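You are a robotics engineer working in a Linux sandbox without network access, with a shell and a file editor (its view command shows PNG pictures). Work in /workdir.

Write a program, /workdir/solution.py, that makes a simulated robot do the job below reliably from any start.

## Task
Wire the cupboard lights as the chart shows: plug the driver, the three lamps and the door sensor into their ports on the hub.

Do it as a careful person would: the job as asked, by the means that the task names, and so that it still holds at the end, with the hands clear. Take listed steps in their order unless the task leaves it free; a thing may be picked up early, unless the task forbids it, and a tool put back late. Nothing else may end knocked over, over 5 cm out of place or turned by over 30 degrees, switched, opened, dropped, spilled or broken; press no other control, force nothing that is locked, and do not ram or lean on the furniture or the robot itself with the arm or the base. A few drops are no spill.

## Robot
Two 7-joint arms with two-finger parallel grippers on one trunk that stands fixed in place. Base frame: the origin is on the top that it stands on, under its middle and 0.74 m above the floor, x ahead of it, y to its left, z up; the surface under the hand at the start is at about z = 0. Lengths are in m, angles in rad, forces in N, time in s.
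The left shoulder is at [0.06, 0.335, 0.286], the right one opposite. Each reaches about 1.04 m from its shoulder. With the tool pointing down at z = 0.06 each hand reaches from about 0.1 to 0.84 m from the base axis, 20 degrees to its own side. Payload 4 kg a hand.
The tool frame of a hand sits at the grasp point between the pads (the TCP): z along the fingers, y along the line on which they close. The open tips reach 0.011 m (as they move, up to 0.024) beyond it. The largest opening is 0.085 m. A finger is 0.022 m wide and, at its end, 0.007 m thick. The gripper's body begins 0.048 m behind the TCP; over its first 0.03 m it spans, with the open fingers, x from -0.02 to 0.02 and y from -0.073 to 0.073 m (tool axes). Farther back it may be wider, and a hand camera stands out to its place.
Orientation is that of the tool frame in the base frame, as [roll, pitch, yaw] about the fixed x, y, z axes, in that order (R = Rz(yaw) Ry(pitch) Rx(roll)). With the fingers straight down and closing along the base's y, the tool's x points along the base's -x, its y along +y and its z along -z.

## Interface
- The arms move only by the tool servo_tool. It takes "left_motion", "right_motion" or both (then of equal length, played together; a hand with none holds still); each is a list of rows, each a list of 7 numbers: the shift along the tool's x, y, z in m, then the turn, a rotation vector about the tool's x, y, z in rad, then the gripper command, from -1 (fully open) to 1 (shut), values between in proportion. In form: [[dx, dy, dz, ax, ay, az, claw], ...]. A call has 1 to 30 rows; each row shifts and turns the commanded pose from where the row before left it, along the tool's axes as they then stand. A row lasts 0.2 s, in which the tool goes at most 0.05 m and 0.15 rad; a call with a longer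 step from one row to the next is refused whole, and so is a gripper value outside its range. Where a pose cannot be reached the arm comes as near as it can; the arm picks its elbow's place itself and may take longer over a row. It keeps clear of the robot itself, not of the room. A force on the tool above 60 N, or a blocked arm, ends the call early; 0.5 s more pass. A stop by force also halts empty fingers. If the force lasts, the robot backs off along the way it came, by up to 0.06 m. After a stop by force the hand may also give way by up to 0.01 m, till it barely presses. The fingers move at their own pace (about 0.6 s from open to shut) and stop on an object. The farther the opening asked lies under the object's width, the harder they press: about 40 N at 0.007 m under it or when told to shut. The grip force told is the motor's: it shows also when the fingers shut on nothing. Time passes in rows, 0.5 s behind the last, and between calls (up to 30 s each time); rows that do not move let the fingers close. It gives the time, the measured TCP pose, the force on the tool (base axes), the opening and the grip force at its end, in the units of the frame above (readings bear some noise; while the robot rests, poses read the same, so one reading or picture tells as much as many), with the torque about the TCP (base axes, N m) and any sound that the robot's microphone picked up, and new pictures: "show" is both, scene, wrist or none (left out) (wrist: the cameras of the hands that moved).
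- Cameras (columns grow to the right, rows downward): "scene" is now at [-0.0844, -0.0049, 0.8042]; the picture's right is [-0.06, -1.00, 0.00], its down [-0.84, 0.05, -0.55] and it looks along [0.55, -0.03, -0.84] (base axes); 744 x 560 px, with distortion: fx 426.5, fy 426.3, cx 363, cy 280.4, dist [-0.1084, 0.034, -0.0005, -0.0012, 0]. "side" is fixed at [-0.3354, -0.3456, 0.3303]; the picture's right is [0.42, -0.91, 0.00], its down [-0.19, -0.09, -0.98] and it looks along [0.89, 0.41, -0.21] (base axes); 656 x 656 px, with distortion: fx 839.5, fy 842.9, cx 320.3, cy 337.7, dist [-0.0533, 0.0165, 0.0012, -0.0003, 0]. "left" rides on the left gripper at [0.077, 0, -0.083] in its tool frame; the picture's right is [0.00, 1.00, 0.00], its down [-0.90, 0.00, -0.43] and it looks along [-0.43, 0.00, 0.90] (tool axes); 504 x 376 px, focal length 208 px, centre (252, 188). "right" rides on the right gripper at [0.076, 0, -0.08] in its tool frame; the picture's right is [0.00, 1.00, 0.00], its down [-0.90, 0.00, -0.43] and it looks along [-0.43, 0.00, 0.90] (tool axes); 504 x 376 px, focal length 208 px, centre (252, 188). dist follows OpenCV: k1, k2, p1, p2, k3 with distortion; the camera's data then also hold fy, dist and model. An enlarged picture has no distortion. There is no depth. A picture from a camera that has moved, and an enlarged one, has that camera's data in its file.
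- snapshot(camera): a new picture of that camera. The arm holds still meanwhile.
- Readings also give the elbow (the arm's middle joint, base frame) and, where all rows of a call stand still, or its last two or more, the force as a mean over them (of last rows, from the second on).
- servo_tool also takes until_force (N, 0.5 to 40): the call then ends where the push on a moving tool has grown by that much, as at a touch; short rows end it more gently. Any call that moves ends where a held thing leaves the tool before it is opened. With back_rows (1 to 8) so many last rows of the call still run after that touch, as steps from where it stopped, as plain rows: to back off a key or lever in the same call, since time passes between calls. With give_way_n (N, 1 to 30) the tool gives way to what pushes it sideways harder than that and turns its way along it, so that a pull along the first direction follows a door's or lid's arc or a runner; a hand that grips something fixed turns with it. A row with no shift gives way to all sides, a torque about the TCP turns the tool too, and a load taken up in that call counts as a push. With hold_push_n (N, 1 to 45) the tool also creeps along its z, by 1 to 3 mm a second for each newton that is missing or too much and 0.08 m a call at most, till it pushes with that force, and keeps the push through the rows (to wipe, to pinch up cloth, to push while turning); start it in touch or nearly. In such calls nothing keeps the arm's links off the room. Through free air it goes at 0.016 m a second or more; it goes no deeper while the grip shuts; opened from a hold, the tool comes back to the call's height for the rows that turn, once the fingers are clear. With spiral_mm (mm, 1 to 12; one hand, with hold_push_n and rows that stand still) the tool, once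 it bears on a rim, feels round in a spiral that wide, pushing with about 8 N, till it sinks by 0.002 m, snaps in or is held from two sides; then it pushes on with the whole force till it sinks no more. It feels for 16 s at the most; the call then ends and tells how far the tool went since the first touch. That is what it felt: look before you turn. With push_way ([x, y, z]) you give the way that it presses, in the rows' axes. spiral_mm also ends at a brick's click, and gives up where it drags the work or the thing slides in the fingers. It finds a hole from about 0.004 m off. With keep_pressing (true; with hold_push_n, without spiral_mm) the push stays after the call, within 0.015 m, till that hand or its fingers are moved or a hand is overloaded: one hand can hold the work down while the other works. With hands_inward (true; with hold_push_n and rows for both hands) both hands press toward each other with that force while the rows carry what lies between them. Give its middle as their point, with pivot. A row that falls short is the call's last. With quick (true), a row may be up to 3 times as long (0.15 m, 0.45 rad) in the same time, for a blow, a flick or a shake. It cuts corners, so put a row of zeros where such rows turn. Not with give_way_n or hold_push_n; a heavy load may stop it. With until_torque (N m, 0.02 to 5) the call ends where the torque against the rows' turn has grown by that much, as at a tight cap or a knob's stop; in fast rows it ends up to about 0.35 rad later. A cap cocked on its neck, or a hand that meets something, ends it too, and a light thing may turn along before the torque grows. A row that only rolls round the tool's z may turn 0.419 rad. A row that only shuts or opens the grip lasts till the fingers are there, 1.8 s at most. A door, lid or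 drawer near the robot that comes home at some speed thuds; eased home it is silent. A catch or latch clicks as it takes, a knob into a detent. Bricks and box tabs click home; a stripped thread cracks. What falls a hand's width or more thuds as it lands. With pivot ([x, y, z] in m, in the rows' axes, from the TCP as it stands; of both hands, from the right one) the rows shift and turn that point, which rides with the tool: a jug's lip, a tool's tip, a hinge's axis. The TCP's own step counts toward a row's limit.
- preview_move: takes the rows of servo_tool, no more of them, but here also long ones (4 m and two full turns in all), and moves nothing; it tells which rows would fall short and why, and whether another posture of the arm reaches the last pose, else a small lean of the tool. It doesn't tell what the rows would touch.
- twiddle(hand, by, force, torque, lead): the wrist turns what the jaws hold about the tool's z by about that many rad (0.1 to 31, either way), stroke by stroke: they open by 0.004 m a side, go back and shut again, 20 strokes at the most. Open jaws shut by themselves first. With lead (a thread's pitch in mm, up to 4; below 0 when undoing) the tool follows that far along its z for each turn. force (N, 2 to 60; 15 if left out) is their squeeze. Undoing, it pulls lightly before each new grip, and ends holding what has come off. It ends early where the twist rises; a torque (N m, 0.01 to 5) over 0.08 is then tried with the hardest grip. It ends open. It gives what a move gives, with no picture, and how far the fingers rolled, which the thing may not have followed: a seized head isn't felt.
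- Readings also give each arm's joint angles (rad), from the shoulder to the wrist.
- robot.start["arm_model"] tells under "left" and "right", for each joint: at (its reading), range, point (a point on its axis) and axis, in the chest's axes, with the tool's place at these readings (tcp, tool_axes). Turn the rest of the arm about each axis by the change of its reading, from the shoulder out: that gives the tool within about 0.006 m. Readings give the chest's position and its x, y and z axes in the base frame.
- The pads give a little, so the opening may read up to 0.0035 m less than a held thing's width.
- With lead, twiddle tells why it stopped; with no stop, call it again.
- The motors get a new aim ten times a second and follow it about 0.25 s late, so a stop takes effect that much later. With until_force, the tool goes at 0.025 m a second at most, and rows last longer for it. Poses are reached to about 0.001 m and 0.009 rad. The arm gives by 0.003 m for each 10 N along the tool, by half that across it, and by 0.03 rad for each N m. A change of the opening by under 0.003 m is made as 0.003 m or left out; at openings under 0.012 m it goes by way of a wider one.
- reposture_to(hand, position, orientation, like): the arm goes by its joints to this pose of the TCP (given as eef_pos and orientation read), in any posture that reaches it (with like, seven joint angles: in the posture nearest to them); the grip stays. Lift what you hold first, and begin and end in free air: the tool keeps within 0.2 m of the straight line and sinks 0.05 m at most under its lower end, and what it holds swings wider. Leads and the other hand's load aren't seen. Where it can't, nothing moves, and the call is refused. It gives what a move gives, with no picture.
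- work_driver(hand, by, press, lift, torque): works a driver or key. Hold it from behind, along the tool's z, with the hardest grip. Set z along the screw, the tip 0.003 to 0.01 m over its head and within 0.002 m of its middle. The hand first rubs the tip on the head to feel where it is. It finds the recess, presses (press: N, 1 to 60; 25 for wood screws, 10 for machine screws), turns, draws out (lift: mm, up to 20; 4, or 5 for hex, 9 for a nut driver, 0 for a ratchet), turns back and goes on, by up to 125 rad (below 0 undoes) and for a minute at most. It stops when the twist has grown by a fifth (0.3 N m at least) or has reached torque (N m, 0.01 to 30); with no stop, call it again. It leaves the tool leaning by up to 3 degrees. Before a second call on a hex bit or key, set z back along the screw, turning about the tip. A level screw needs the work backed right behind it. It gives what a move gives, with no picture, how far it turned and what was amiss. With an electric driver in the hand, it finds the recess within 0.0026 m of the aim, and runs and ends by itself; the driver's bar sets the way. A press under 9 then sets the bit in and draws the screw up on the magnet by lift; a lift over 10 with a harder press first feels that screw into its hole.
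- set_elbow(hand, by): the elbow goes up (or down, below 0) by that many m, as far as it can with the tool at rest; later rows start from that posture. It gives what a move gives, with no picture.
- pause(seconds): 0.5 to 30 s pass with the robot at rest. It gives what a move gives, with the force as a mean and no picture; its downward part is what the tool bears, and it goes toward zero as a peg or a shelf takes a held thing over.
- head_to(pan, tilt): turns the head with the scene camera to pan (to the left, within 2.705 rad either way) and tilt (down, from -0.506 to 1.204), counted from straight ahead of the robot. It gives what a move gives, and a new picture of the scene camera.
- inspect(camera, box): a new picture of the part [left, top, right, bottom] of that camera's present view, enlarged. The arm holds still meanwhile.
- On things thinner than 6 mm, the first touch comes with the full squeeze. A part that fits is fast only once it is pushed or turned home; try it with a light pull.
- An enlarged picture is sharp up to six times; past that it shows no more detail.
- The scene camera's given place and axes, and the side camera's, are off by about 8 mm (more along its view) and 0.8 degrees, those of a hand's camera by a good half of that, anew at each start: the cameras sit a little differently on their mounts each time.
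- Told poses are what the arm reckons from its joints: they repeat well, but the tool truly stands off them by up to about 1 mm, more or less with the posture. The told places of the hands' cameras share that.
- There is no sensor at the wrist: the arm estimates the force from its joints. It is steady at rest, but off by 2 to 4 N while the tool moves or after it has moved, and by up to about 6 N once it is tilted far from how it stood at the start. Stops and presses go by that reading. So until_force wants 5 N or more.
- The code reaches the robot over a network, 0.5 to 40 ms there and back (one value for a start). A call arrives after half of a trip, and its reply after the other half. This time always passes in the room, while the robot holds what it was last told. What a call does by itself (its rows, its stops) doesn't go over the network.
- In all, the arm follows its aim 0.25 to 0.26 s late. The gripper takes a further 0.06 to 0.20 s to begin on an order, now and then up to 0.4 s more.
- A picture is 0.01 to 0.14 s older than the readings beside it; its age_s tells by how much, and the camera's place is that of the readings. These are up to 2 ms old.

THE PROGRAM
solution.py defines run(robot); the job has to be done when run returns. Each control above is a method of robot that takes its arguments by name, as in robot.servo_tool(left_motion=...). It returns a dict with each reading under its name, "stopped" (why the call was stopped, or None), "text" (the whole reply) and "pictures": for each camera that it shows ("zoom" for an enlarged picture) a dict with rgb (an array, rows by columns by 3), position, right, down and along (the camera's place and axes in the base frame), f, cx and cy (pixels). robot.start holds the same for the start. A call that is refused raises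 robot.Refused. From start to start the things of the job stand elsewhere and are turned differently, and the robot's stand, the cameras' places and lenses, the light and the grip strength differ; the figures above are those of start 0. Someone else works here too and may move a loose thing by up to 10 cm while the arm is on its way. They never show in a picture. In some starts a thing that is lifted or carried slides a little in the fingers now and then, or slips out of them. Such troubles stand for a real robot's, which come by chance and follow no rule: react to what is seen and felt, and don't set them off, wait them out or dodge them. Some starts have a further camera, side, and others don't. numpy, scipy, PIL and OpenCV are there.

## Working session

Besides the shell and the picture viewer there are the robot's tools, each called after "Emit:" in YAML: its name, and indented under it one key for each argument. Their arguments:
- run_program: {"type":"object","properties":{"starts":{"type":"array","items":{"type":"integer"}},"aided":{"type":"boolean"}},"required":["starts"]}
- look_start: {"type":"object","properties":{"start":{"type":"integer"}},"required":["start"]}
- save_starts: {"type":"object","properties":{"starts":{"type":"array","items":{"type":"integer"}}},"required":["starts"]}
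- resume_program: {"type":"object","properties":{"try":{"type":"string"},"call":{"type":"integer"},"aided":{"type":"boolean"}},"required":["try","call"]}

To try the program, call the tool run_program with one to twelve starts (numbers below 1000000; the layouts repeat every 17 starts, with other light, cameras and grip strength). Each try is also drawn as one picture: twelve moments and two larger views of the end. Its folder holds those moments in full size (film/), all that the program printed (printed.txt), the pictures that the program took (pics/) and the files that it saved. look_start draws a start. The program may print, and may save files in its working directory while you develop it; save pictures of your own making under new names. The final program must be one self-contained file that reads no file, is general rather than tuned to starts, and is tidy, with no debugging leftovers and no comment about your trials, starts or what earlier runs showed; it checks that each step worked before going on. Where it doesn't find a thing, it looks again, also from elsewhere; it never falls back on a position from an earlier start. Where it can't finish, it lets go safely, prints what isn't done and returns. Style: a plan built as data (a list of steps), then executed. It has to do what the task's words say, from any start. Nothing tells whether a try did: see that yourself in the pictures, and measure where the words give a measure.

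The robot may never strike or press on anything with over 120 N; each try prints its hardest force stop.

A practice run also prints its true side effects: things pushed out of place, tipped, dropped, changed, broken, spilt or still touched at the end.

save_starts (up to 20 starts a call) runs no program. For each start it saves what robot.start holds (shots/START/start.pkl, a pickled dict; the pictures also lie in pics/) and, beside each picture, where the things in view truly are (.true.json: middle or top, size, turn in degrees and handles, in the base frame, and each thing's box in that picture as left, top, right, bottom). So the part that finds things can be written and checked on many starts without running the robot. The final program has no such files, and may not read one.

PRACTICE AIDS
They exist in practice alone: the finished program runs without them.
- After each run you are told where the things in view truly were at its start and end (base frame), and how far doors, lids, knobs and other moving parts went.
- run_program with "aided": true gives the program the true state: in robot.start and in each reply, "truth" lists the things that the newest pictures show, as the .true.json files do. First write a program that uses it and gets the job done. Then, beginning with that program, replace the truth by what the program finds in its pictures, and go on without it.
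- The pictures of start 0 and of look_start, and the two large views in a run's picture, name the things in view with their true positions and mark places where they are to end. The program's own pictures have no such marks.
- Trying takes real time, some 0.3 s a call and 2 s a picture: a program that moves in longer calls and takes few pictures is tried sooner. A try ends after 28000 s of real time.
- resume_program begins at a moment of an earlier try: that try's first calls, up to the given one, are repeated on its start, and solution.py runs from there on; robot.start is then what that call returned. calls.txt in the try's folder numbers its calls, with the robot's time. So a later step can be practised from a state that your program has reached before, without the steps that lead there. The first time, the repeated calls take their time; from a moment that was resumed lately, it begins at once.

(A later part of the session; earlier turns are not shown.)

```bash
cd /workdir && ls && ls runs && wc -l src/*.py && cat build.py && cat src/00_head.py src/10_hub.py
```

```text
build.py
dev
pics
runs
shots
solution.py
src
start0
v
002_start0
003_start0
003_start1
003_start14
003_start2
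004_start2
005_start4
006_start0
006_start16
006_start8
007_start0
008_start103
008_start104
008_start105
008_start106
008_start107
008_start108
008_start109
008_start110
009_start111
009_start112
009_start113
009_start114
009_start115
009_start116
009_start117
009_start118
010_start1
010_start2
010_start3
011_start0
  100 src/00_head.py
  182 src/10_hub.py
  180 src/20_plug.py
   80 src/30_search.py
  130 src/40_hand.py
    6 src/45_dbg.py
  411 src/50_job.py
 1089 total
import sys,glob,re
final='final' in sys.argv
parts=[open(f).read().strip('\n') for f in sorted(glob.glob('/workdir/src/*.py'))+[a for a in sys.argv[1:] if a.endswith('.py')]]
if final: parts=['\n'.join(l for l in p.split('\n') if not l.endswith('#DBG')) for p in parts]
open('/workdir/solution.py','w').write('\n\n\n'.join(p for p in parts if p.strip())+'\n')
compile(open('/workdir/solution.py').read(),'s','exec')
"""Wire the cupboard lights: read the chart, then plug each lead into its port on the hub."""
import copy
from dataclasses import dataclass, field

import cv2
import numpy as np
from scipy.optimize import least_squares
from scipy.spatial.transform import Rotation


class Trouble(Exception):
    """A step did not work out."""


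# ---------------------------------------------------------------- geometry

UP = np.array([0.0, 0.0, 1.0])


def vec(*values):
    return np.array(values, float)


def turn(rotvec):
    return Rotation.from_rotvec(rotvec).as_matrix()


def level(heading):
    """The level unit vector with this heading."""
    return vec(np.cos(heading), np.sin(heading), 0)


def heading_of(v):
    return float(np.arctan2(v[1], v[0]))


def wrap(angle):
    return (angle + np.pi) % (2 * np.pi) - np.pi


def frame(heading, pitch=0.0, roll=0.0):
    """Axes with x along the heading and z up; a pitch lowers x."""
    return Rotation.from_euler("ZYX", [heading, pitch, roll]).as_matrix()


def angles_of(axes):
    """Heading, pitch and roll."""
    return Rotation.from_matrix(axes).as_euler("ZYX")


def grid(origin, across, down, half_across, half_down, cell):
    """Points of a flat patch round the origin, as rows by columns by 3."""
    u, v = (np.arange(-round(h / cell), round(h / cell) + 1) * cell for h in (half_across, half_down))
    return origin + u[None, :, None] * across + v[:, None, None] * down


def disc(size):
    size = int(round(size)) | 1
    return cv2.getStructuringElement(cv2.MORPH_ELLIPSE, (size, size))


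class View:
    """A picture with its camera."""

    def __init__(self, picture):
        self.rgb = np.asarray(picture["rgb"], np.float32) / 255
        self.at = np.array(picture["position"], float)
        self.axes = Rotation.from_matrix(np.c_[picture["right"], picture["down"], picture["along"]]).as_matrix()
        self.f = vec(picture["f"], picture.get("fy", picture["f"]))
        self.centre = vec(picture["cx"], picture["cy"]) - 0.5
        self.dist = np.array(picture.get("dist", np.zeros(5)), float)

    def corrected(self, mount):
        """The same view with the camera shifted and turned on its mount."""
        view = copy.copy(self)
        view.at = self.at + self.axes @ mount[:3]
        view.axes = self.axes @ turn(mount[3:])
        return view

    def project(self, points):
        local = (np.asarray(points) - self.at) @ self.axes
        depth = np.maximum(local[..., 2], 1e-3)
        x, y = local[..., 0] / depth, local[..., 1] / depth
        if self.dist.any():
            k1, k2, p1, p2, k3 = self.dist
            r = np.minimum(x * x + y * y, 2.5)
            x, y = x * k + 2 * p1 * x * y + p2 * (r + 2 * x * x), y * k + p1 * (r + 2 * y * y) + 2 * p2 * x * y
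        return np.stack([x, y], -1) * self.f + self.centre

    def holds(self, pixels):
        rows, columns = self.rgb.shape[:2]
        return ((pixels >= 0) & (pixels <= (columns - 1, rows - 1))).all(-1)

    def sample(self, points):
        """The colours at a patch of points, and which of them lie in the picture."""
        pixels = self.project(points).astype(np.float32)
        return cv2.remap(self.rgb, pixels, None, cv2.INTER_LINEAR, borderMode=cv2.BORDER_REPLICATE), self.holds(pixels)


# ---------------------------------------------------------------- the hub

PORTS = ("IN", "1", "2", "3", "4", "S")
# Hub frame: origin amid the row of ports, x from IN to S, y into the hub, z up.
PORT_PLACES = np.array([[0.038 * (k - 2.5), 0, 0] for k in range(6)])
LABEL_PLACES = np.c_[[-0.0957, -0.0573, -0.0191, 0.0194, 0.0575, 0.0951],
                     [0.0147, 0.0139, 0.0145, 0.0147, 0.0144, 0.0147], [0.0229] * 6]
HUB_LOW, HUB_HIGH = vec(-0.119, 0, -0.019), vec(0.119, 0.048, 0.023)
HUB_TAB = 0.016             # the screw tab at each end
BOARD_THICKNESS = 0.018


@dataclass
class Hub:
    origin: np.ndarray
    heading: float

    @property
    def axes(self):
        return frame(self.heading)

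    @property
    def board_z(self):
        return self.origin[2] + HUB_LOW[2]

    def place(self, local):
        return self.origin + np.asarray(local) @ self.axes.T

    def local(self, points):
        return (np.asarray(points) - self.origin) @ self.axes

    def in_line(self, eye, points):
        """Whether the hub is in front of or behind each point, as seen from the eye."""
        start = self.local(eye)
        ways = self.local(points) - start + 1e-9
        low, high = (HUB_LOW - 0.002 - start) / ways, (HUB_HIGH + 0.002 - start) / ways
        return np.minimum(low, high).max(-1) < np.maximum(low, high).min(-1)


def paleness(image):
    """Brightness and saturation of each pixel."""
    return image.mean(-1), np.ptp(image, axis=-1) / (image.max(-1) + 0.03)


def spot_hub(view):
    """The rough hub, as a long dark box on the pale board, or None."""
    cell = 0.002
    top = BOARD_THICKNESS + HUB_HIGH[2] - HUB_LOW[2]
    points = grid(vec(0.55, 0, top - 0.008), vec(1, 0, 0), vec(0, -1, 0), 0.5, 0.45, cell)
    image, seen = view.sample(points)
    grey, saturation = paleness(image)
    pale = seen & (saturation < 0.2)
    if pale.sum() < 1000:
        return None
    white = np.percentile(grey[pale], 80)
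    board = pale & (grey > 0.66 * white)
    dark = (seen & (grey < 0.66 * white) & (saturation < 0.3)).astype(np.uint8)
    dark = cv2.morphologyEx(cv2.morphologyEx(dark, cv2.MORPH_OPEN, disc(3)), cv2.MORPH_CLOSE, disc(5))
    cv2.drawContours(dark, cv2.findContours(dark, cv2.RETR_EXTERNAL, cv2.CHAIN_APPROX_SIMPLE)[0], -1, 1, -1)
    dark = cv2.morphologyEx(dark, cv2.MORPH_OPEN, disc(0.03 / cell))
    best, most = None, 0.5
    for outline in cv2.findContours(dark, cv2.RETR_EXTERNAL, cv2.CHAIN_APPROX_NONE)[0]:
        (u, v), (length, width), angle = cv2.minAreaRect(outline)
        if length < width:
            length, width, angle = width, length, angle - 90
        if not (0.2 < length * cell < 0.32 and 0.035 < width * cell < 0.085):
            continue
        blob = cv2.drawContours(np.zeros_like(dark), [outline], 0, 1, -1)
        on_board = board[cv2.dilate(blob, disc(21)) > cv2.dilate(blob, disc(9))].mean()
        if on_board > most:
            hub = Hub(points[int(v), int(u)] * (1, 1, 0), wrap(-2 * np.radians(angle)) / 2)
            hub.origin = hub.place(vec(0, -HUB_HIGH[1] / 2, top - HUB_HIGH[2]))
            best, most = hub, on_board
    return best


def strokes(image, cell):
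    """How much each pixel stands out as a thin bright stroke."""
    return cv2.morphologyEx(cv2.GaussianBlur(image.mean(2), (0, 0), 1), cv2.MORPH_TOPHAT, disc(0.005 / cell))


def find_label_row(view, hub):
    """The pixels of the six big labels on the hub's top, IN first, or None."""
    cell = 0.0005
    x, y = hub.axes[:, 0], hub.axes[:, 1]
    points = grid(hub.place(LABEL_PLACES.mean(0)), x, -y, 0.17, 0.06, cell)
    image, seen = view.sample(points)
    ink = strokes(image, cell) * seen
    mask = cv2.morphologyEx((ink > 0.5 * np.percentile(ink, 99.3)).astype(np.uint8), cv2.MORPH_CLOSE, np.ones((1, 9)))
    _, _, stats, centres = cv2.connectedComponentsWithStats(mask)
    width, height, area = stats[:, 2], stats[:, 3], stats[:, 4]
    glyphs = (abs(height * cell - 0.016) < 0.005) & (abs(width * cell - 0.016) < 0.01) & (area > 0.25 * width * height)
    centres, width = centres[glyphs], width[glyphs]
    for first in centres:
        for last in centres:
            if last[0] > first[0] and abs(np.linalg.norm(last - first) * cell - 0.19) < 0.035:
                gaps = np.linalg.norm(np.linspace(first, last, 6)[:, None] - centres, axis=2)
                if gaps.min(1).max() * cell < 0.003:
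                    row = gaps.argmin(1)
                    if width[row[-1]] > width[row[0]]:
                        row = row[::-1]
                    u, v = np.round(centres[row]).astype(int).T
                    return view.project(points[v, u])
    return None


def find_label(view, hub, k):
    """The pixel of the middle of a label that lies about where the hub's pose puts it, or None."""
    cell = 0.0002
    points = grid(hub.place(LABEL_PLACES[k]), hub.axes[:, 0], -hub.axes[:, 1], 0.017, 0.0125, cell)
    image, seen = view.sample(points)
    ink = strokes(image, cell)
    if not seen.all():
        return None
    count, names, stats, _ = cv2.connectedComponentsWithStats((ink > 0.5 * np.percentile(ink, 98)).astype(np.uint8))
    glyphs = [i for i, (left, top, width, height, _) in enumerate(stats)
              if i and abs(height * cell - 0.015) < 0.003 and left > 0 and top > 0
              and left + width < names.shape[1] and top + height < names.shape[0]]
    if len(glyphs) != len(PORTS[k]):
        return None
    return view.project(points[np.isin(names, glyphs)].mean(0))


def find_port(view, hub, k, reach=0.005):
    """The pixel of the middle of a port's bright rim, or None."""
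    cell = 0.0001
    points = grid(hub.place(PORT_PLACES[k]), hub.axes[:, 0], -UP, 0.0085 + reach, 0.005 + reach, cell)
    image, seen = view.sample(points)
    if not seen.all():
        return None
    x, y = np.meshgrid(np.arange(-85, 86) * cell, np.arange(-50, 51) * cell)
    if PORTS[k] == "IN":
        outside = np.maximum(abs(x) - 0.0069, abs(y) - 0.0031)
    else:
        outside = np.hypot(x, y) - (0.0025 if PORTS[k] == "S" else 0.0035)
    rim = np.exp(-(outside / 0.0004) ** 2) - 0.5 * (outside < -0.0005)
    match = cv2.matchTemplate(image.mean(2), rim.astype(np.float32), cv2.TM_CCOEFF_NORMED,
                              mask=(outside < 0.0014).astype(np.float32))
    _, score, _, (u, v) = cv2.minMaxLoc(np.nan_to_num(match, posinf=0, neginf=0))
    return view.project(points[v + 50, u + 85]) if score > 0.7 else None


def hub_marks(view, hub):
    """The labels and ports that the view shows well, as (place on the hub, pixel)."""
    sight = hub.local(view.at)
    sight /= np.linalg.norm(sight)
    marks = []
    for k in range(len(PORTS)):
        if sight[2] > 0.75:
            marks.append((LABEL_PLACES[k], find_label(view, hub, k)))
        if sight[1] < -0.55:
            marks.append((PORT_PLACES[k], find_port(view, hub, k)))
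    return [mark for mark in marks if mark[1] is not None]


def misses(view, hub, marks):
    """How far each mark is seen from where it should be, in mm across the line of sight."""
    places = hub.place([place for place, _ in marks])
    pixels = np.array([pixel for _, pixel in marks])
    return 1000 * (view.project(places) - pixels) / view.f * np.linalg.norm(places - view.at, axis=1)[:, None]


def fit_hub(sightings, hub, mount):
    """The hub's pose and the hand camera's mounting error that explain (view, marks) pairs, and the mean miss."""
    def errors(x):
        guess = Hub(x[:3], x[3])
        seen = [misses(view.corrected(x[4:]), guess, marks).ravel() for view, marks in sightings]
        return np.r_[np.concatenate(seen), x[4:] * 50, (guess.board_z - BOARD_THICKNESS) * 100]

    fit = least_squares(errors, np.r_[hub.origin, hub.heading, mount], loss="soft_l1", f_scale=0.5, x_scale=0.001)
    return Hub(fit.x[:3], fit.x[3]), fit.x[4:], np.abs(fit.fun[:-7]).mean()


def board_colour(view, hub):
    """The colour of the white board round the hub."""
    points = grid(hub.place((0, HUB_HIGH[1] / 2, HUB_LOW[2])), hub.axes[:, 0], hub.axes[:, 1], 0.2, 0.065, 0.002)
    image, seen = view.sample(points)
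    grey, saturation = paleness(image)
    pale = seen & (saturation < 0.25)
    return np.median(image[pale & (grey >= np.percentile(grey[pale], 65))], axis=0)
```

```bash
cd /workdir && cat src/20_plug.py src/30_search.py
```

```text
# ---------------------------------------------------------------- the plugs

# Hue (degrees), its tolerance and the least saturation, with the board taken as white.
HUES = {"red": (2, 16, 0.45), "yellow": (44, 6.5, 0.52), "green": (126, 35, 0.22), "blue": (221, 25, 0.33)}
COLOURS = ("black", *HUES)
BODY = vec(0.0275, 0.0156, 0.0136)
REST_HEIGHT = 0.007     # of a lying plug's axis
# Length, width, height and whether it is round, for the nose that each port takes.
NOSES = {"IN": (0.009, 0.0118, 0.0045, False), "S": (0.0138, 0.0034, 0.0034, True)}
BARREL = (0.0098, 0.0055, 0.0055, True)
# How far a guessed pose may be off: along the plug's x, y and z, then about them.
FREE_PLAY = vec(0.004, 0.004, 0.008, 0.05, 0.08, 0.15)
LYING_PLAY = vec(0.004, 0.004, 0.0005, 0.005, 0.005, 0.15)
HELD_PLAY = vec(0.002, 0.0007, 0.002, 0.02, 0.07, 0.02)
SEATED_PLAY = vec(0.004, 0.002, 0.0007, 0.02, 0.01, 0.02)
# Ways in which a plug may have slid between the pads: along, up, and in pitch.
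SLIDES = [(0, -0.005, 0), (0.005, 0, 0), (-0.005, 0, 0), (0, -0.002, 0.25), (0, -0.002, -0.25), (0, -0.003, 0.55),
          (0, -0.003, -0.55)]


def likeness(rgb, colour):
    """How much each white-balanced pixel is of this colour, 0 to 1."""
    hsv = cv2.cvtColor(np.ascontiguousarray(rgb, np.float32), cv2.COLOR_RGB2HSV)
    if colour == "black":
        return np.clip((0.55 - hsv[..., 2]) / 0.2, 0, 1) * np.clip((0.35 - hsv[..., 1]) / 0.15, 0, 1)
    hue, tolerance, least = HUES[colour]
    off = (hsv[..., 0] - hue + 180) % 360 - 180
    return np.exp(-(off / tolerance) ** 4) * np.clip((hsv[..., 1] - least) / 0.15 + 0.5, 0, 1)


def ring(x, width, height, is_round=True):
    angles = np.linspace(0, 2 * np.pi, 16, endpoint=False) if is_round else np.pi * (np.arange(4) + 0.5) / 2
    scale = 0.5 if is_round else np.sqrt(0.5)
    return np.c_[np.full(len(angles), x), scale * width * np.cos(angles), scale * height * np.sin(angles)]


def plug_parts(nose):
    """Corner points of body, boot and nose. Origin amid the body's front, x along the nose, z up."""
    radius = 0.0014
    ways = np.array([w for w in np.ndindex(3, 3, 3) if w != (1, 1, 1)]) - 1.0
    ball = radius * ways / np.linalg.norm(ways, axis=1)[:, None]
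    corners = (np.array(list(np.ndindex(2, 2, 2))) - 0.5) * (BODY - 2 * radius) - (BODY[0] / 2, 0, 0)
    length, width, height, is_round = nose
    tip = 0.6 * width if is_round else width
    return [(corners[:, None] + ball).reshape(-1, 3),
            np.r_[ring(-BODY[0], 0.008, 0.008), ring(-BODY[0] - 0.0103, 0.005, 0.005)],
            np.r_[ring(0, width, height, is_round), ring(length - 0.0015, width, height, is_round),
                  ring(length, tip, 0.6 * height, is_round)]]


@dataclass
class Lead:
    """One line of the chart: the plug of this colour goes into this port."""
    colour: str
    port: str
    first_seen: "Plug" = None
    last_seen: np.ndarray = None
    tries: int = 0
    is_in: bool = False

    def __post_init__(self):
        self.index = PORTS.index(self.port)
        nose = NOSES.get(self.port, BARREL)
        self.nose_length, self.is_round = nose[0], nose[3]
        self.tip = vec(self.nose_length, 0, 0)
        self.parts = plug_parts(nose)

    def __str__(self):
        return f"the {self.colour} plug (port {self.port})"


@dataclass
class Plug:
    """The pose of a plug, and the share of its outline that the pictures bear out."""
    at: np.ndarray
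    axes: np.ndarray
    match: float = 0.0

    @property
    def heading(self):
        return heading_of(self.axes[:, 0])

    @property
    def middle(self):
        return self.place(vec(-BODY[0] / 2, 0, 0))

    def place(self, local):
        return self.at + np.asarray(local) @ self.axes.T

    def moved(self, twist):
        """Shifted along, and turned about, its own axes through the middle of its body."""
        axes = self.axes @ turn(twist[3:])
        return Plug(self.middle + self.axes @ twist[:3] + axes[:, 0] * BODY[0] / 2, axes)

    def toward(self, other, share):
        """A pose this share of the way to the other one."""
        rotvec = Rotation.from_matrix(self.axes.T @ other.axes).as_rotvec()
        return Plug(self.at + share * (other.at - self.at), self.axes @ turn(share * rotvec), other.match)

    def seen_from(self, hand):
        """This pose in the hand's frame."""
        return Plug((self.at - hand.at) @ hand.axes, hand.axes.T @ self.axes, self.match)

    def carried_by(self, hand):
        """This pose in the hand, in the base frame."""
        return Plug(hand.at + hand.axes @ self.at, hand.axes @ self.axes, self.match)


def outline(view, lead, plug):
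    """Points on the plug's outline as this view has it: their places, their outward normals, and which are metal."""
    pixels = [view.project(plug.place(part)).astype(np.float32) for part in lead.parts]
    orders = [cv2.convexHull(p, returnPoints=False)[:, 0] for p in pixels]
    spacing = 0.0007 * view.f[0] / np.linalg.norm(plug.at - view.at)
    places, normals, metal = [], [], []
    for k, (part, points, order) in enumerate(zip(lead.parts, pixels, orders)):
        after = np.roll(order, -1)
        edges = points[after] - points[order]
        lengths = np.linalg.norm(edges, axis=1) + 1e-6
        ends = np.cumsum(lengths)
        along = np.arange(spacing / 2, ends[-1], spacing)
        i = np.searchsorted(ends, along)
        share = (1 - (ends[i] - along) / lengths[i])[:, None]
        spots = points[order[i]] + share * edges[i]
        others = [pixels[j][orders[j]] for j in range(3) if j != k]
        free = np.array([all(cv2.pointPolygonTest(hull, (float(u), float(v)), True) < -spacing / 2 for hull in others)
                         for u, v in spots], bool)
        places.append((part[order[i]] + share * (part[after[i]] - part[order[i]]))[free])
        normals.append((edges[i][:, ::-1] * (1, -1) / lengths[i][:, None])[free])
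        metal.append(np.full(free.sum(), k == 2))
    return np.concatenate(places), np.concatenate(normals), np.concatenate(metal)


def find_edges(view, lead, plug, reach, hidden):
    """For each outline point, the best edge of the right kind within reach of it."""
    places, normals, metal = outline(view, lead, plug)
    pixels = view.project(plug.place(places))
    shown = view.holds(pixels) & ~hidden(plug.place(places))
    places, normals, metal, pixels = places[shown], normals[shown], metal[shown], pixels[shown]
    if not len(places):
        return places, normals, pixels, np.zeros(0), np.zeros(0), metal
    scale = view.f[0] / np.linalg.norm(plug.at - view.at)
    gap = int(max(4, 0.0008 * scale))
    offsets = np.arange(-int(2 * reach * scale) - 2 * gap, int(2 * reach * scale) + 2 * gap + 1) / 2
    lines = (pixels[:, None] + offsets[:, None] * normals[:, None]).astype(np.float32)
    colours = cv2.remap(cv2.GaussianBlur(view.rgb, (0, 0), 0.9), lines, None, cv2.INTER_LINEAR,
                        borderMode=cv2.BORDER_REPLICATE)
    inside, outside = np.roll(colours, gap, 1), np.roll(colours, -gap, 1)
    step = np.linalg.norm(np.gradient(colours, axis=1), axis=2) / ((inside + outside).mean(2) + 0.15)
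    if lead.colour == "black":
        gate = np.clip(3 * (1 - (inside.mean(2) + 0.02) / (outside.mean(2) + 0.02)), 0, 1)
        gate *= np.clip((0.35 - np.ptp(inside, axis=2) / (inside.max(2) + 0.1)) / 0.1, 0, 1)
    else:
        gate = np.clip(2 * (likeness(inside, lead.colour) - likeness(outside, lead.colour)), 0, 1)
    gate[metal] = 1
    score = step * gate * np.exp(-(offsets / (reach * scale)) ** 2)
    score[:, :gap] = score[:, -gap:] = 0
    best = score.argmax(1)
    weight = np.clip((step * gate)[np.arange(len(best)), best] / 0.04, 0, 1)
    return places, normals, pixels + offsets[best, None] * normals, weight, offsets[best] / scale, metal


def fit_plug(view, lead, guess, play, hidden):
    """Lay the plug's outline onto the picture; play is how far the guess may be off in its six ways."""
    twist = np.zeros(6)
    scale = view.f[0] / np.linalg.norm(guess.at - view.at)
    for reach in (0.005, 0.003, 0.0015, 0.001, 0.0007):
        places, normals, edges, weight, _, metal = find_edges(view, lead, guess.moved(twist), reach, hidden)

        def errors(x):
            off = ((view.project(guess.moved(x * play).place(places)) - edges) * normals).sum(1) / scale
            return np.r_[x, weight * (1 - 0.5 * metal) * off / (0.25 * reach)]

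        twist = least_squares(errors, twist / play, loss="cauchy", diff_step=1e-4, max_nfev=12).x * play
    plug = guess.moved(twist)
    _, _, _, weight, offset, metal = find_edges(view, lead, plug, 0.001, hidden)
    if (~metal).sum() > 20:
        plug.match = ((weight > 0.5) & (abs(offset) < 0.0004))[~metal].mean()
    return plug


def spot_plugs(view, hub, colour):
    """Plug-sized patches of this colour on and about the board, as (middle, heading either way), likeliest first."""
    cell = 0.001
    under_camera = vec(*view.at[:2], hub.board_z + BODY[2] / 2)
    points = grid(under_camera, hub.axes[:, 0], -hub.axes[:, 1], 0.24, 0.24, cell)
    image, seen = view.sample(points)
    rays = points - view.at
    clear_of_fingers = rays @ view.axes[:, 1] < 0.07 * (rays @ view.axes[:, 2])
    seen &= clear_of_fingers & ~hub.in_line(view.at, points) & (abs(hub.local(points)[..., 1]) < 0.2)
    mask = cv2.morphologyEx(((likeness(image, colour) > 0.5) & seen).astype(np.uint8), cv2.MORPH_CLOSE, disc(3))
    mask = cv2.morphologyEx(mask, cv2.MORPH_OPEN, disc(0.0095 / cell))
    found = []
    for patch in cv2.findContours(mask, cv2.RETR_EXTERNAL, cv2.CHAIN_APPROX_NONE)[0]:
        (u, v), (length, width), angle = cv2.minAreaRect(patch)
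        if length < width:
            length, width, angle = width, length, angle - 90
        if 0.016 < length * cell < 0.055 and width * cell < 0.038:
            oddness = np.hypot(length * cell - 0.031, width * cell - 0.018)
            found.append((oddness, points[round(v), round(u)], hub.heading - np.radians(angle)))
    return [patch[1:] for patch in sorted(found, key=lambda patch: patch[0])]


def fit_by_hub(view, hub, lead, guess, play):
    """Fit a plug that the hub may partly hide."""
    return fit_plug(view, lead, guess, play, lambda points: hub.in_line(view.at, points))


def identify_plug(view, hub, lead, middle, heading):
    """The best fit of the plug to a patch, trying both ways round, flat and on its side."""
    guesses = [Plug(middle + level(way) * BODY[0] / 2, frame(way, 0, roll))
               for roll in (0, np.pi / 2) for way in (heading, heading + np.pi)]
    return max((fit_by_hub(view, hub, lead, guess, FREE_PLAY) for guess in guesses), key=lambda plug: plug.match)


# ---------------------------------------------------------------- the chart

def chart_bars(view):
    """Each long dark bar in the picture, straightened, with as much paper under it again; either way up."""
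    size = int(0.085 * view.f[0]) | 1
    grey, saturation = paleness(cv2.GaussianBlur(view.rgb, (0, 0), 0.7))
    dark = ((grey < 0.68 * cv2.dilate(grey, np.ones((3 * size, 3 * size)))) & (saturation < 0.4)).astype(np.uint8)
    _, names, stats, _ = cv2.connectedComponentsWithStats(1 - dark, connectivity=4)
    dark |= stats[names, cv2.CC_STAT_AREA] < size ** 2
    dark = cv2.morphologyEx(dark, cv2.MORPH_OPEN, np.ones((size, size)))
    for patch in cv2.findContours(dark, cv2.RETR_EXTERNAL, cv2.CHAIN_APPROX_NONE)[0]:
        points = patch[:, 0].astype(np.float32)
        corners = points[(points @ [[-1, 1, 1, -1], [-1, -1, 1, 1]]).argmax(0)]
        if 3 < np.linalg.norm(corners[1] - corners[0]) / np.linalg.norm(corners[3] - corners[0]) < 8:
            for way in (corners, np.roll(corners, 2, axis=0)):
                warp = cv2.getPerspectiveTransform(way, np.float32([(0, 0), (300, 0), (300, 60), (0, 60)]))
                yield cv2.warpPerspective(view.rgb, warp, (300, 120))


def label_columns(bar):
    """Where the six labels stand on a straightened bar, if it shows six with the wide IN first."""
    ink = bar[8:32, 6:-6].mean(2).max(0)
    inked = (ink > (np.percentile(ink, 10) + np.percentile(ink, 90)) / 2).astype(np.uint8)[None]
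    _, _, stats, _ = cv2.connectedComponentsWithStats(cv2.morphologyEx(inked, cv2.MORPH_CLOSE, np.ones((1, 7))))
    lefts, widths = stats[1:, 0] + 6, stats[1:, 2]
    middles = lefts + widths // 2
    if len(middles) == len(PORTS) and np.ptp(np.diff(middles)) < 10 and widths.argmax() == 0:
        return middles
    return []


def chart_leads(view):
    """The leads that the chart shows, by the colour of the plug drawn under each label; or None."""
    for bar in chart_bars(view):
        strip = bar[68:84]
        strip = strip / (np.percentile(strip, 75, axis=(0, 1)) + 0.01)
        leads = []
        for port, column in zip(PORTS, label_columns(bar)):
            shares = {colour: likeness(strip, colour)[:, max(column - 20, 0):column + 20].mean() for colour in COLOURS}
            colour = max(shares, key=shares.get)
            log(port, colour, round(float(shares[colour]), 2))  #DBG
            if shares[colour] > 0.15:
                leads.append(Lead(colour, port))
        if sorted(lead.colour for lead in leads) == sorted(COLOURS):
            return leads
    return None
```

```bash
cd /workdir && cat src/40_hand.py src/45_dbg.py
```

```text
# ---------------------------------------------------------------- the hand

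TOOL = np.diag([1.0, -1.0, -1.0])   # the hand's own frame is the tool's turned over: x to the camera, z to the wrist
FULL_OPENING = 0.085
FINGERTIP = 0.024                   # under the TCP, with the fingers nearly shut
PAD_HALF_WIDTH = 0.011
PAD_THICKNESS = 0.007
WRIST_RANGE = np.radians(168)       # of the hand's heading, either way from its bearing
SAFE_HEIGHT = 0.11                  # of the TCP, for the fingers to clear the hub


class Hand:
    """The right hand and its camera."""

    def __init__(self, robot):
        self.robot = robot
        self.reading = robot.start
        self.claw = -1.0
        camera = View(robot.start["pictures"]["right"])
        self.camera_at, self.camera_axes = (camera.at - self.at) @ self.axes, self.axes.T @ camera.axes
        self.picture_size = vec(*camera.rgb.shape[1::-1])
        self.lens = camera.f, camera.centre
        self.mount = np.zeros(6)        # the camera's mounting error, found from the hub
        self.white = np.ones(3, np.float32)
        arm = robot.start["arm_model"]["right"]
        shoulder, elbow, wrist = np.array(arm["point"])[[1, 3, 5]]
        self.shoulder = vec(*robot.start["chest position"]) + shoulder
        self.span = np.linalg.norm(elbow - shoulder) + np.linalg.norm(wrist - elbow) - 0.014
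        self.length = np.linalg.norm(wrist - arm["tcp"])

    @property
    def at(self):
        return vec(*self.reading["right_eef_pos"])

    @property
    def axes(self):
        return Rotation.from_euler("xyz", self.reading["right_orientation"]).as_matrix() @ TOOL

    @property
    def width(self):
        return self.reading["right_width"]

    @property
    def force(self):
        return vec(*self.reading["right_wrist_force"])

    def bearing(self, point):
        return heading_of(point - self.shoulder)

    def within_reach(self, at, axes):
        """These axes, with the wrist leant toward the shoulder as far as a distant point needs."""
        hinge = np.cross(level(self.bearing(at)), UP)
        for lean in np.radians(np.arange(46)):
            leant = turn(hinge * lean) @ axes
            if np.linalg.norm(at + self.length * leant[:, 2] - self.shoulder) < self.span:
                return leant
        raise Trouble("it is out of reach")

    def rows_to(self, at, axes, step):
        """Rows of a straight move that turns the way round which the last joint allows."""
        start, end = angles_of(self.axes), angles_of(axes)
        for angles, near in ((start, self.bearing(self.at) + self.reading["right_joint angles"][6]),
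                             (end, self.bearing(at))):
            angles[0] = near + wrap(angles[0] - near)
        count = int(np.ceil(max(1, np.linalg.norm(at - self.at) / step, np.linalg.norm(end - start) / 0.12)))
        rows, before = [], self.axes @ TOOL
        for angles in np.linspace(start, end, count + 1)[1:]:
            after = frame(*angles) @ TOOL
            rows.append([*((at - self.at) @ before / count), *Rotation.from_matrix(before.T @ after).as_rotvec()])
            before = after
        return rows

    def play(self, rows, **options):
        """Run rows with the present grip. Returns why the call was stopped, or None."""
        self.reading = self.robot.servo_tool(right_motion=[[*map(float, row), self.claw] for row in rows], **options)
        if self.reading["stopped"]: log("STOPPED", self.reading["stopped"])  #DBG
        return self.reading["stopped"]

    def go(self, at, axes=None, step=0.03, **options):
        """Go straight to a pose. Returns why it was stopped, or None."""
        rows = self.rows_to(at, self.axes if axes is None else axes, step)
        for first in range(0, len(rows), 30):
            stopped = self.play(rows[first:first + 30], **options)
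            if stopped:
                return stopped
        return None

    def shift(self, way):
        """Move the arm's aim by this much, whatever load the hand bears."""
        self.play([[*(way @ self.axes @ TOOL), 0, 0, 0]])

    def travel(self, at, axes):
        """Go through free air to a pose, never lower on the way than the safe height."""
        if self.at[2] < SAFE_HEIGHT - 0.01:
            above = vec(*self.at[:2], SAFE_HEIGHT)
            self.go(above, self.within_reach(above, self.axes), step=0.015)
        stopped = self.go(at, self.within_reach(at, axes))
        if stopped or np.linalg.norm(self.at - at) > 0.01:
            raise Trouble(f"the hand did not get there ({stopped or 'out of reach'})")

    def set_opening(self, opening):
        self.claw = float(np.clip(1 - 2 * opening / FULL_OPENING, -1, 1))
        self.play([np.zeros(6)])

    def placed(self, view):
        """The view with its camera placed by the arm's readings, which the moves go by too."""
        view.at, view.axes = self.at + self.axes @ self.camera_at, self.axes @ self.camera_axes
        view.rgb /= self.white
        return view

    def picture(self, target=None, zoom=1.0):
        """A picture, or an enlarged one round a point, without the mounting error taken out."""
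        if target is None:
            return self.placed(View(self.robot.snapshot(camera="right")["pictures"]["right"]))
        local = (((target - self.at) @ self.axes - self.camera_at) @ self.camera_axes - self.mount[:3]) @ turn(self.mount[3:])
        half = self.picture_size / zoom / 2
        middle = np.clip(local[:2] / max(local[2], 0.01) * self.lens[0] + self.lens[1], half, self.picture_size - half)
        box = [int(round(x)) for x in (*(middle - half), *(middle + half))]
        return self.placed(View(self.robot.inspect(camera="right", box=box)["pictures"]["zoom"]))

    def view(self, target=None, zoom=1.0):
        return self.picture(target, zoom).corrected(self.mount)

    def looking_pose(self, target, heading, elevation, distance):
        """The pose that points the camera at the target from the side of the heading."""
        axes = frame(heading, np.arcsin(-self.camera_axes[2, 2]) - elevation)
        camera = target + distance * (np.cos(elevation) * level(heading) + np.sin(elevation) * UP)
        return camera - axes @ self.camera_at, axes


LOG = open("log.txt", "w")  #DBG
np.set_printoptions(precision=1, suppress=True, linewidth=200)  #DBG
def log(*a): print(*a, file=LOG, flush=True)  #DBG
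def pose(p): return f"{p.at*1e3} {np.degrees(angles_of(p.axes))} m={getattr(p,'match',0):.2f}"  #DBG
def brief(h, tag): log(tag, "t", h.reading["t"], pose(h)[:-7], "F", h.force, "w", h.width, "j7", round(np.degrees(h.reading["right_joint angles"][6])), [l[:90] for l in h.reading["text"].split("\n") if "heard" in l])  #DBG
def keep(tag, view, *more, n=[0]): import pickle; n[0] += 1; pickle.dump((view.__dict__ | {"rgb": view.rgb.astype("f2")}, *more), open(f"k{n[0]:03d}_{tag}.pkl", "wb"))  #DBG
```

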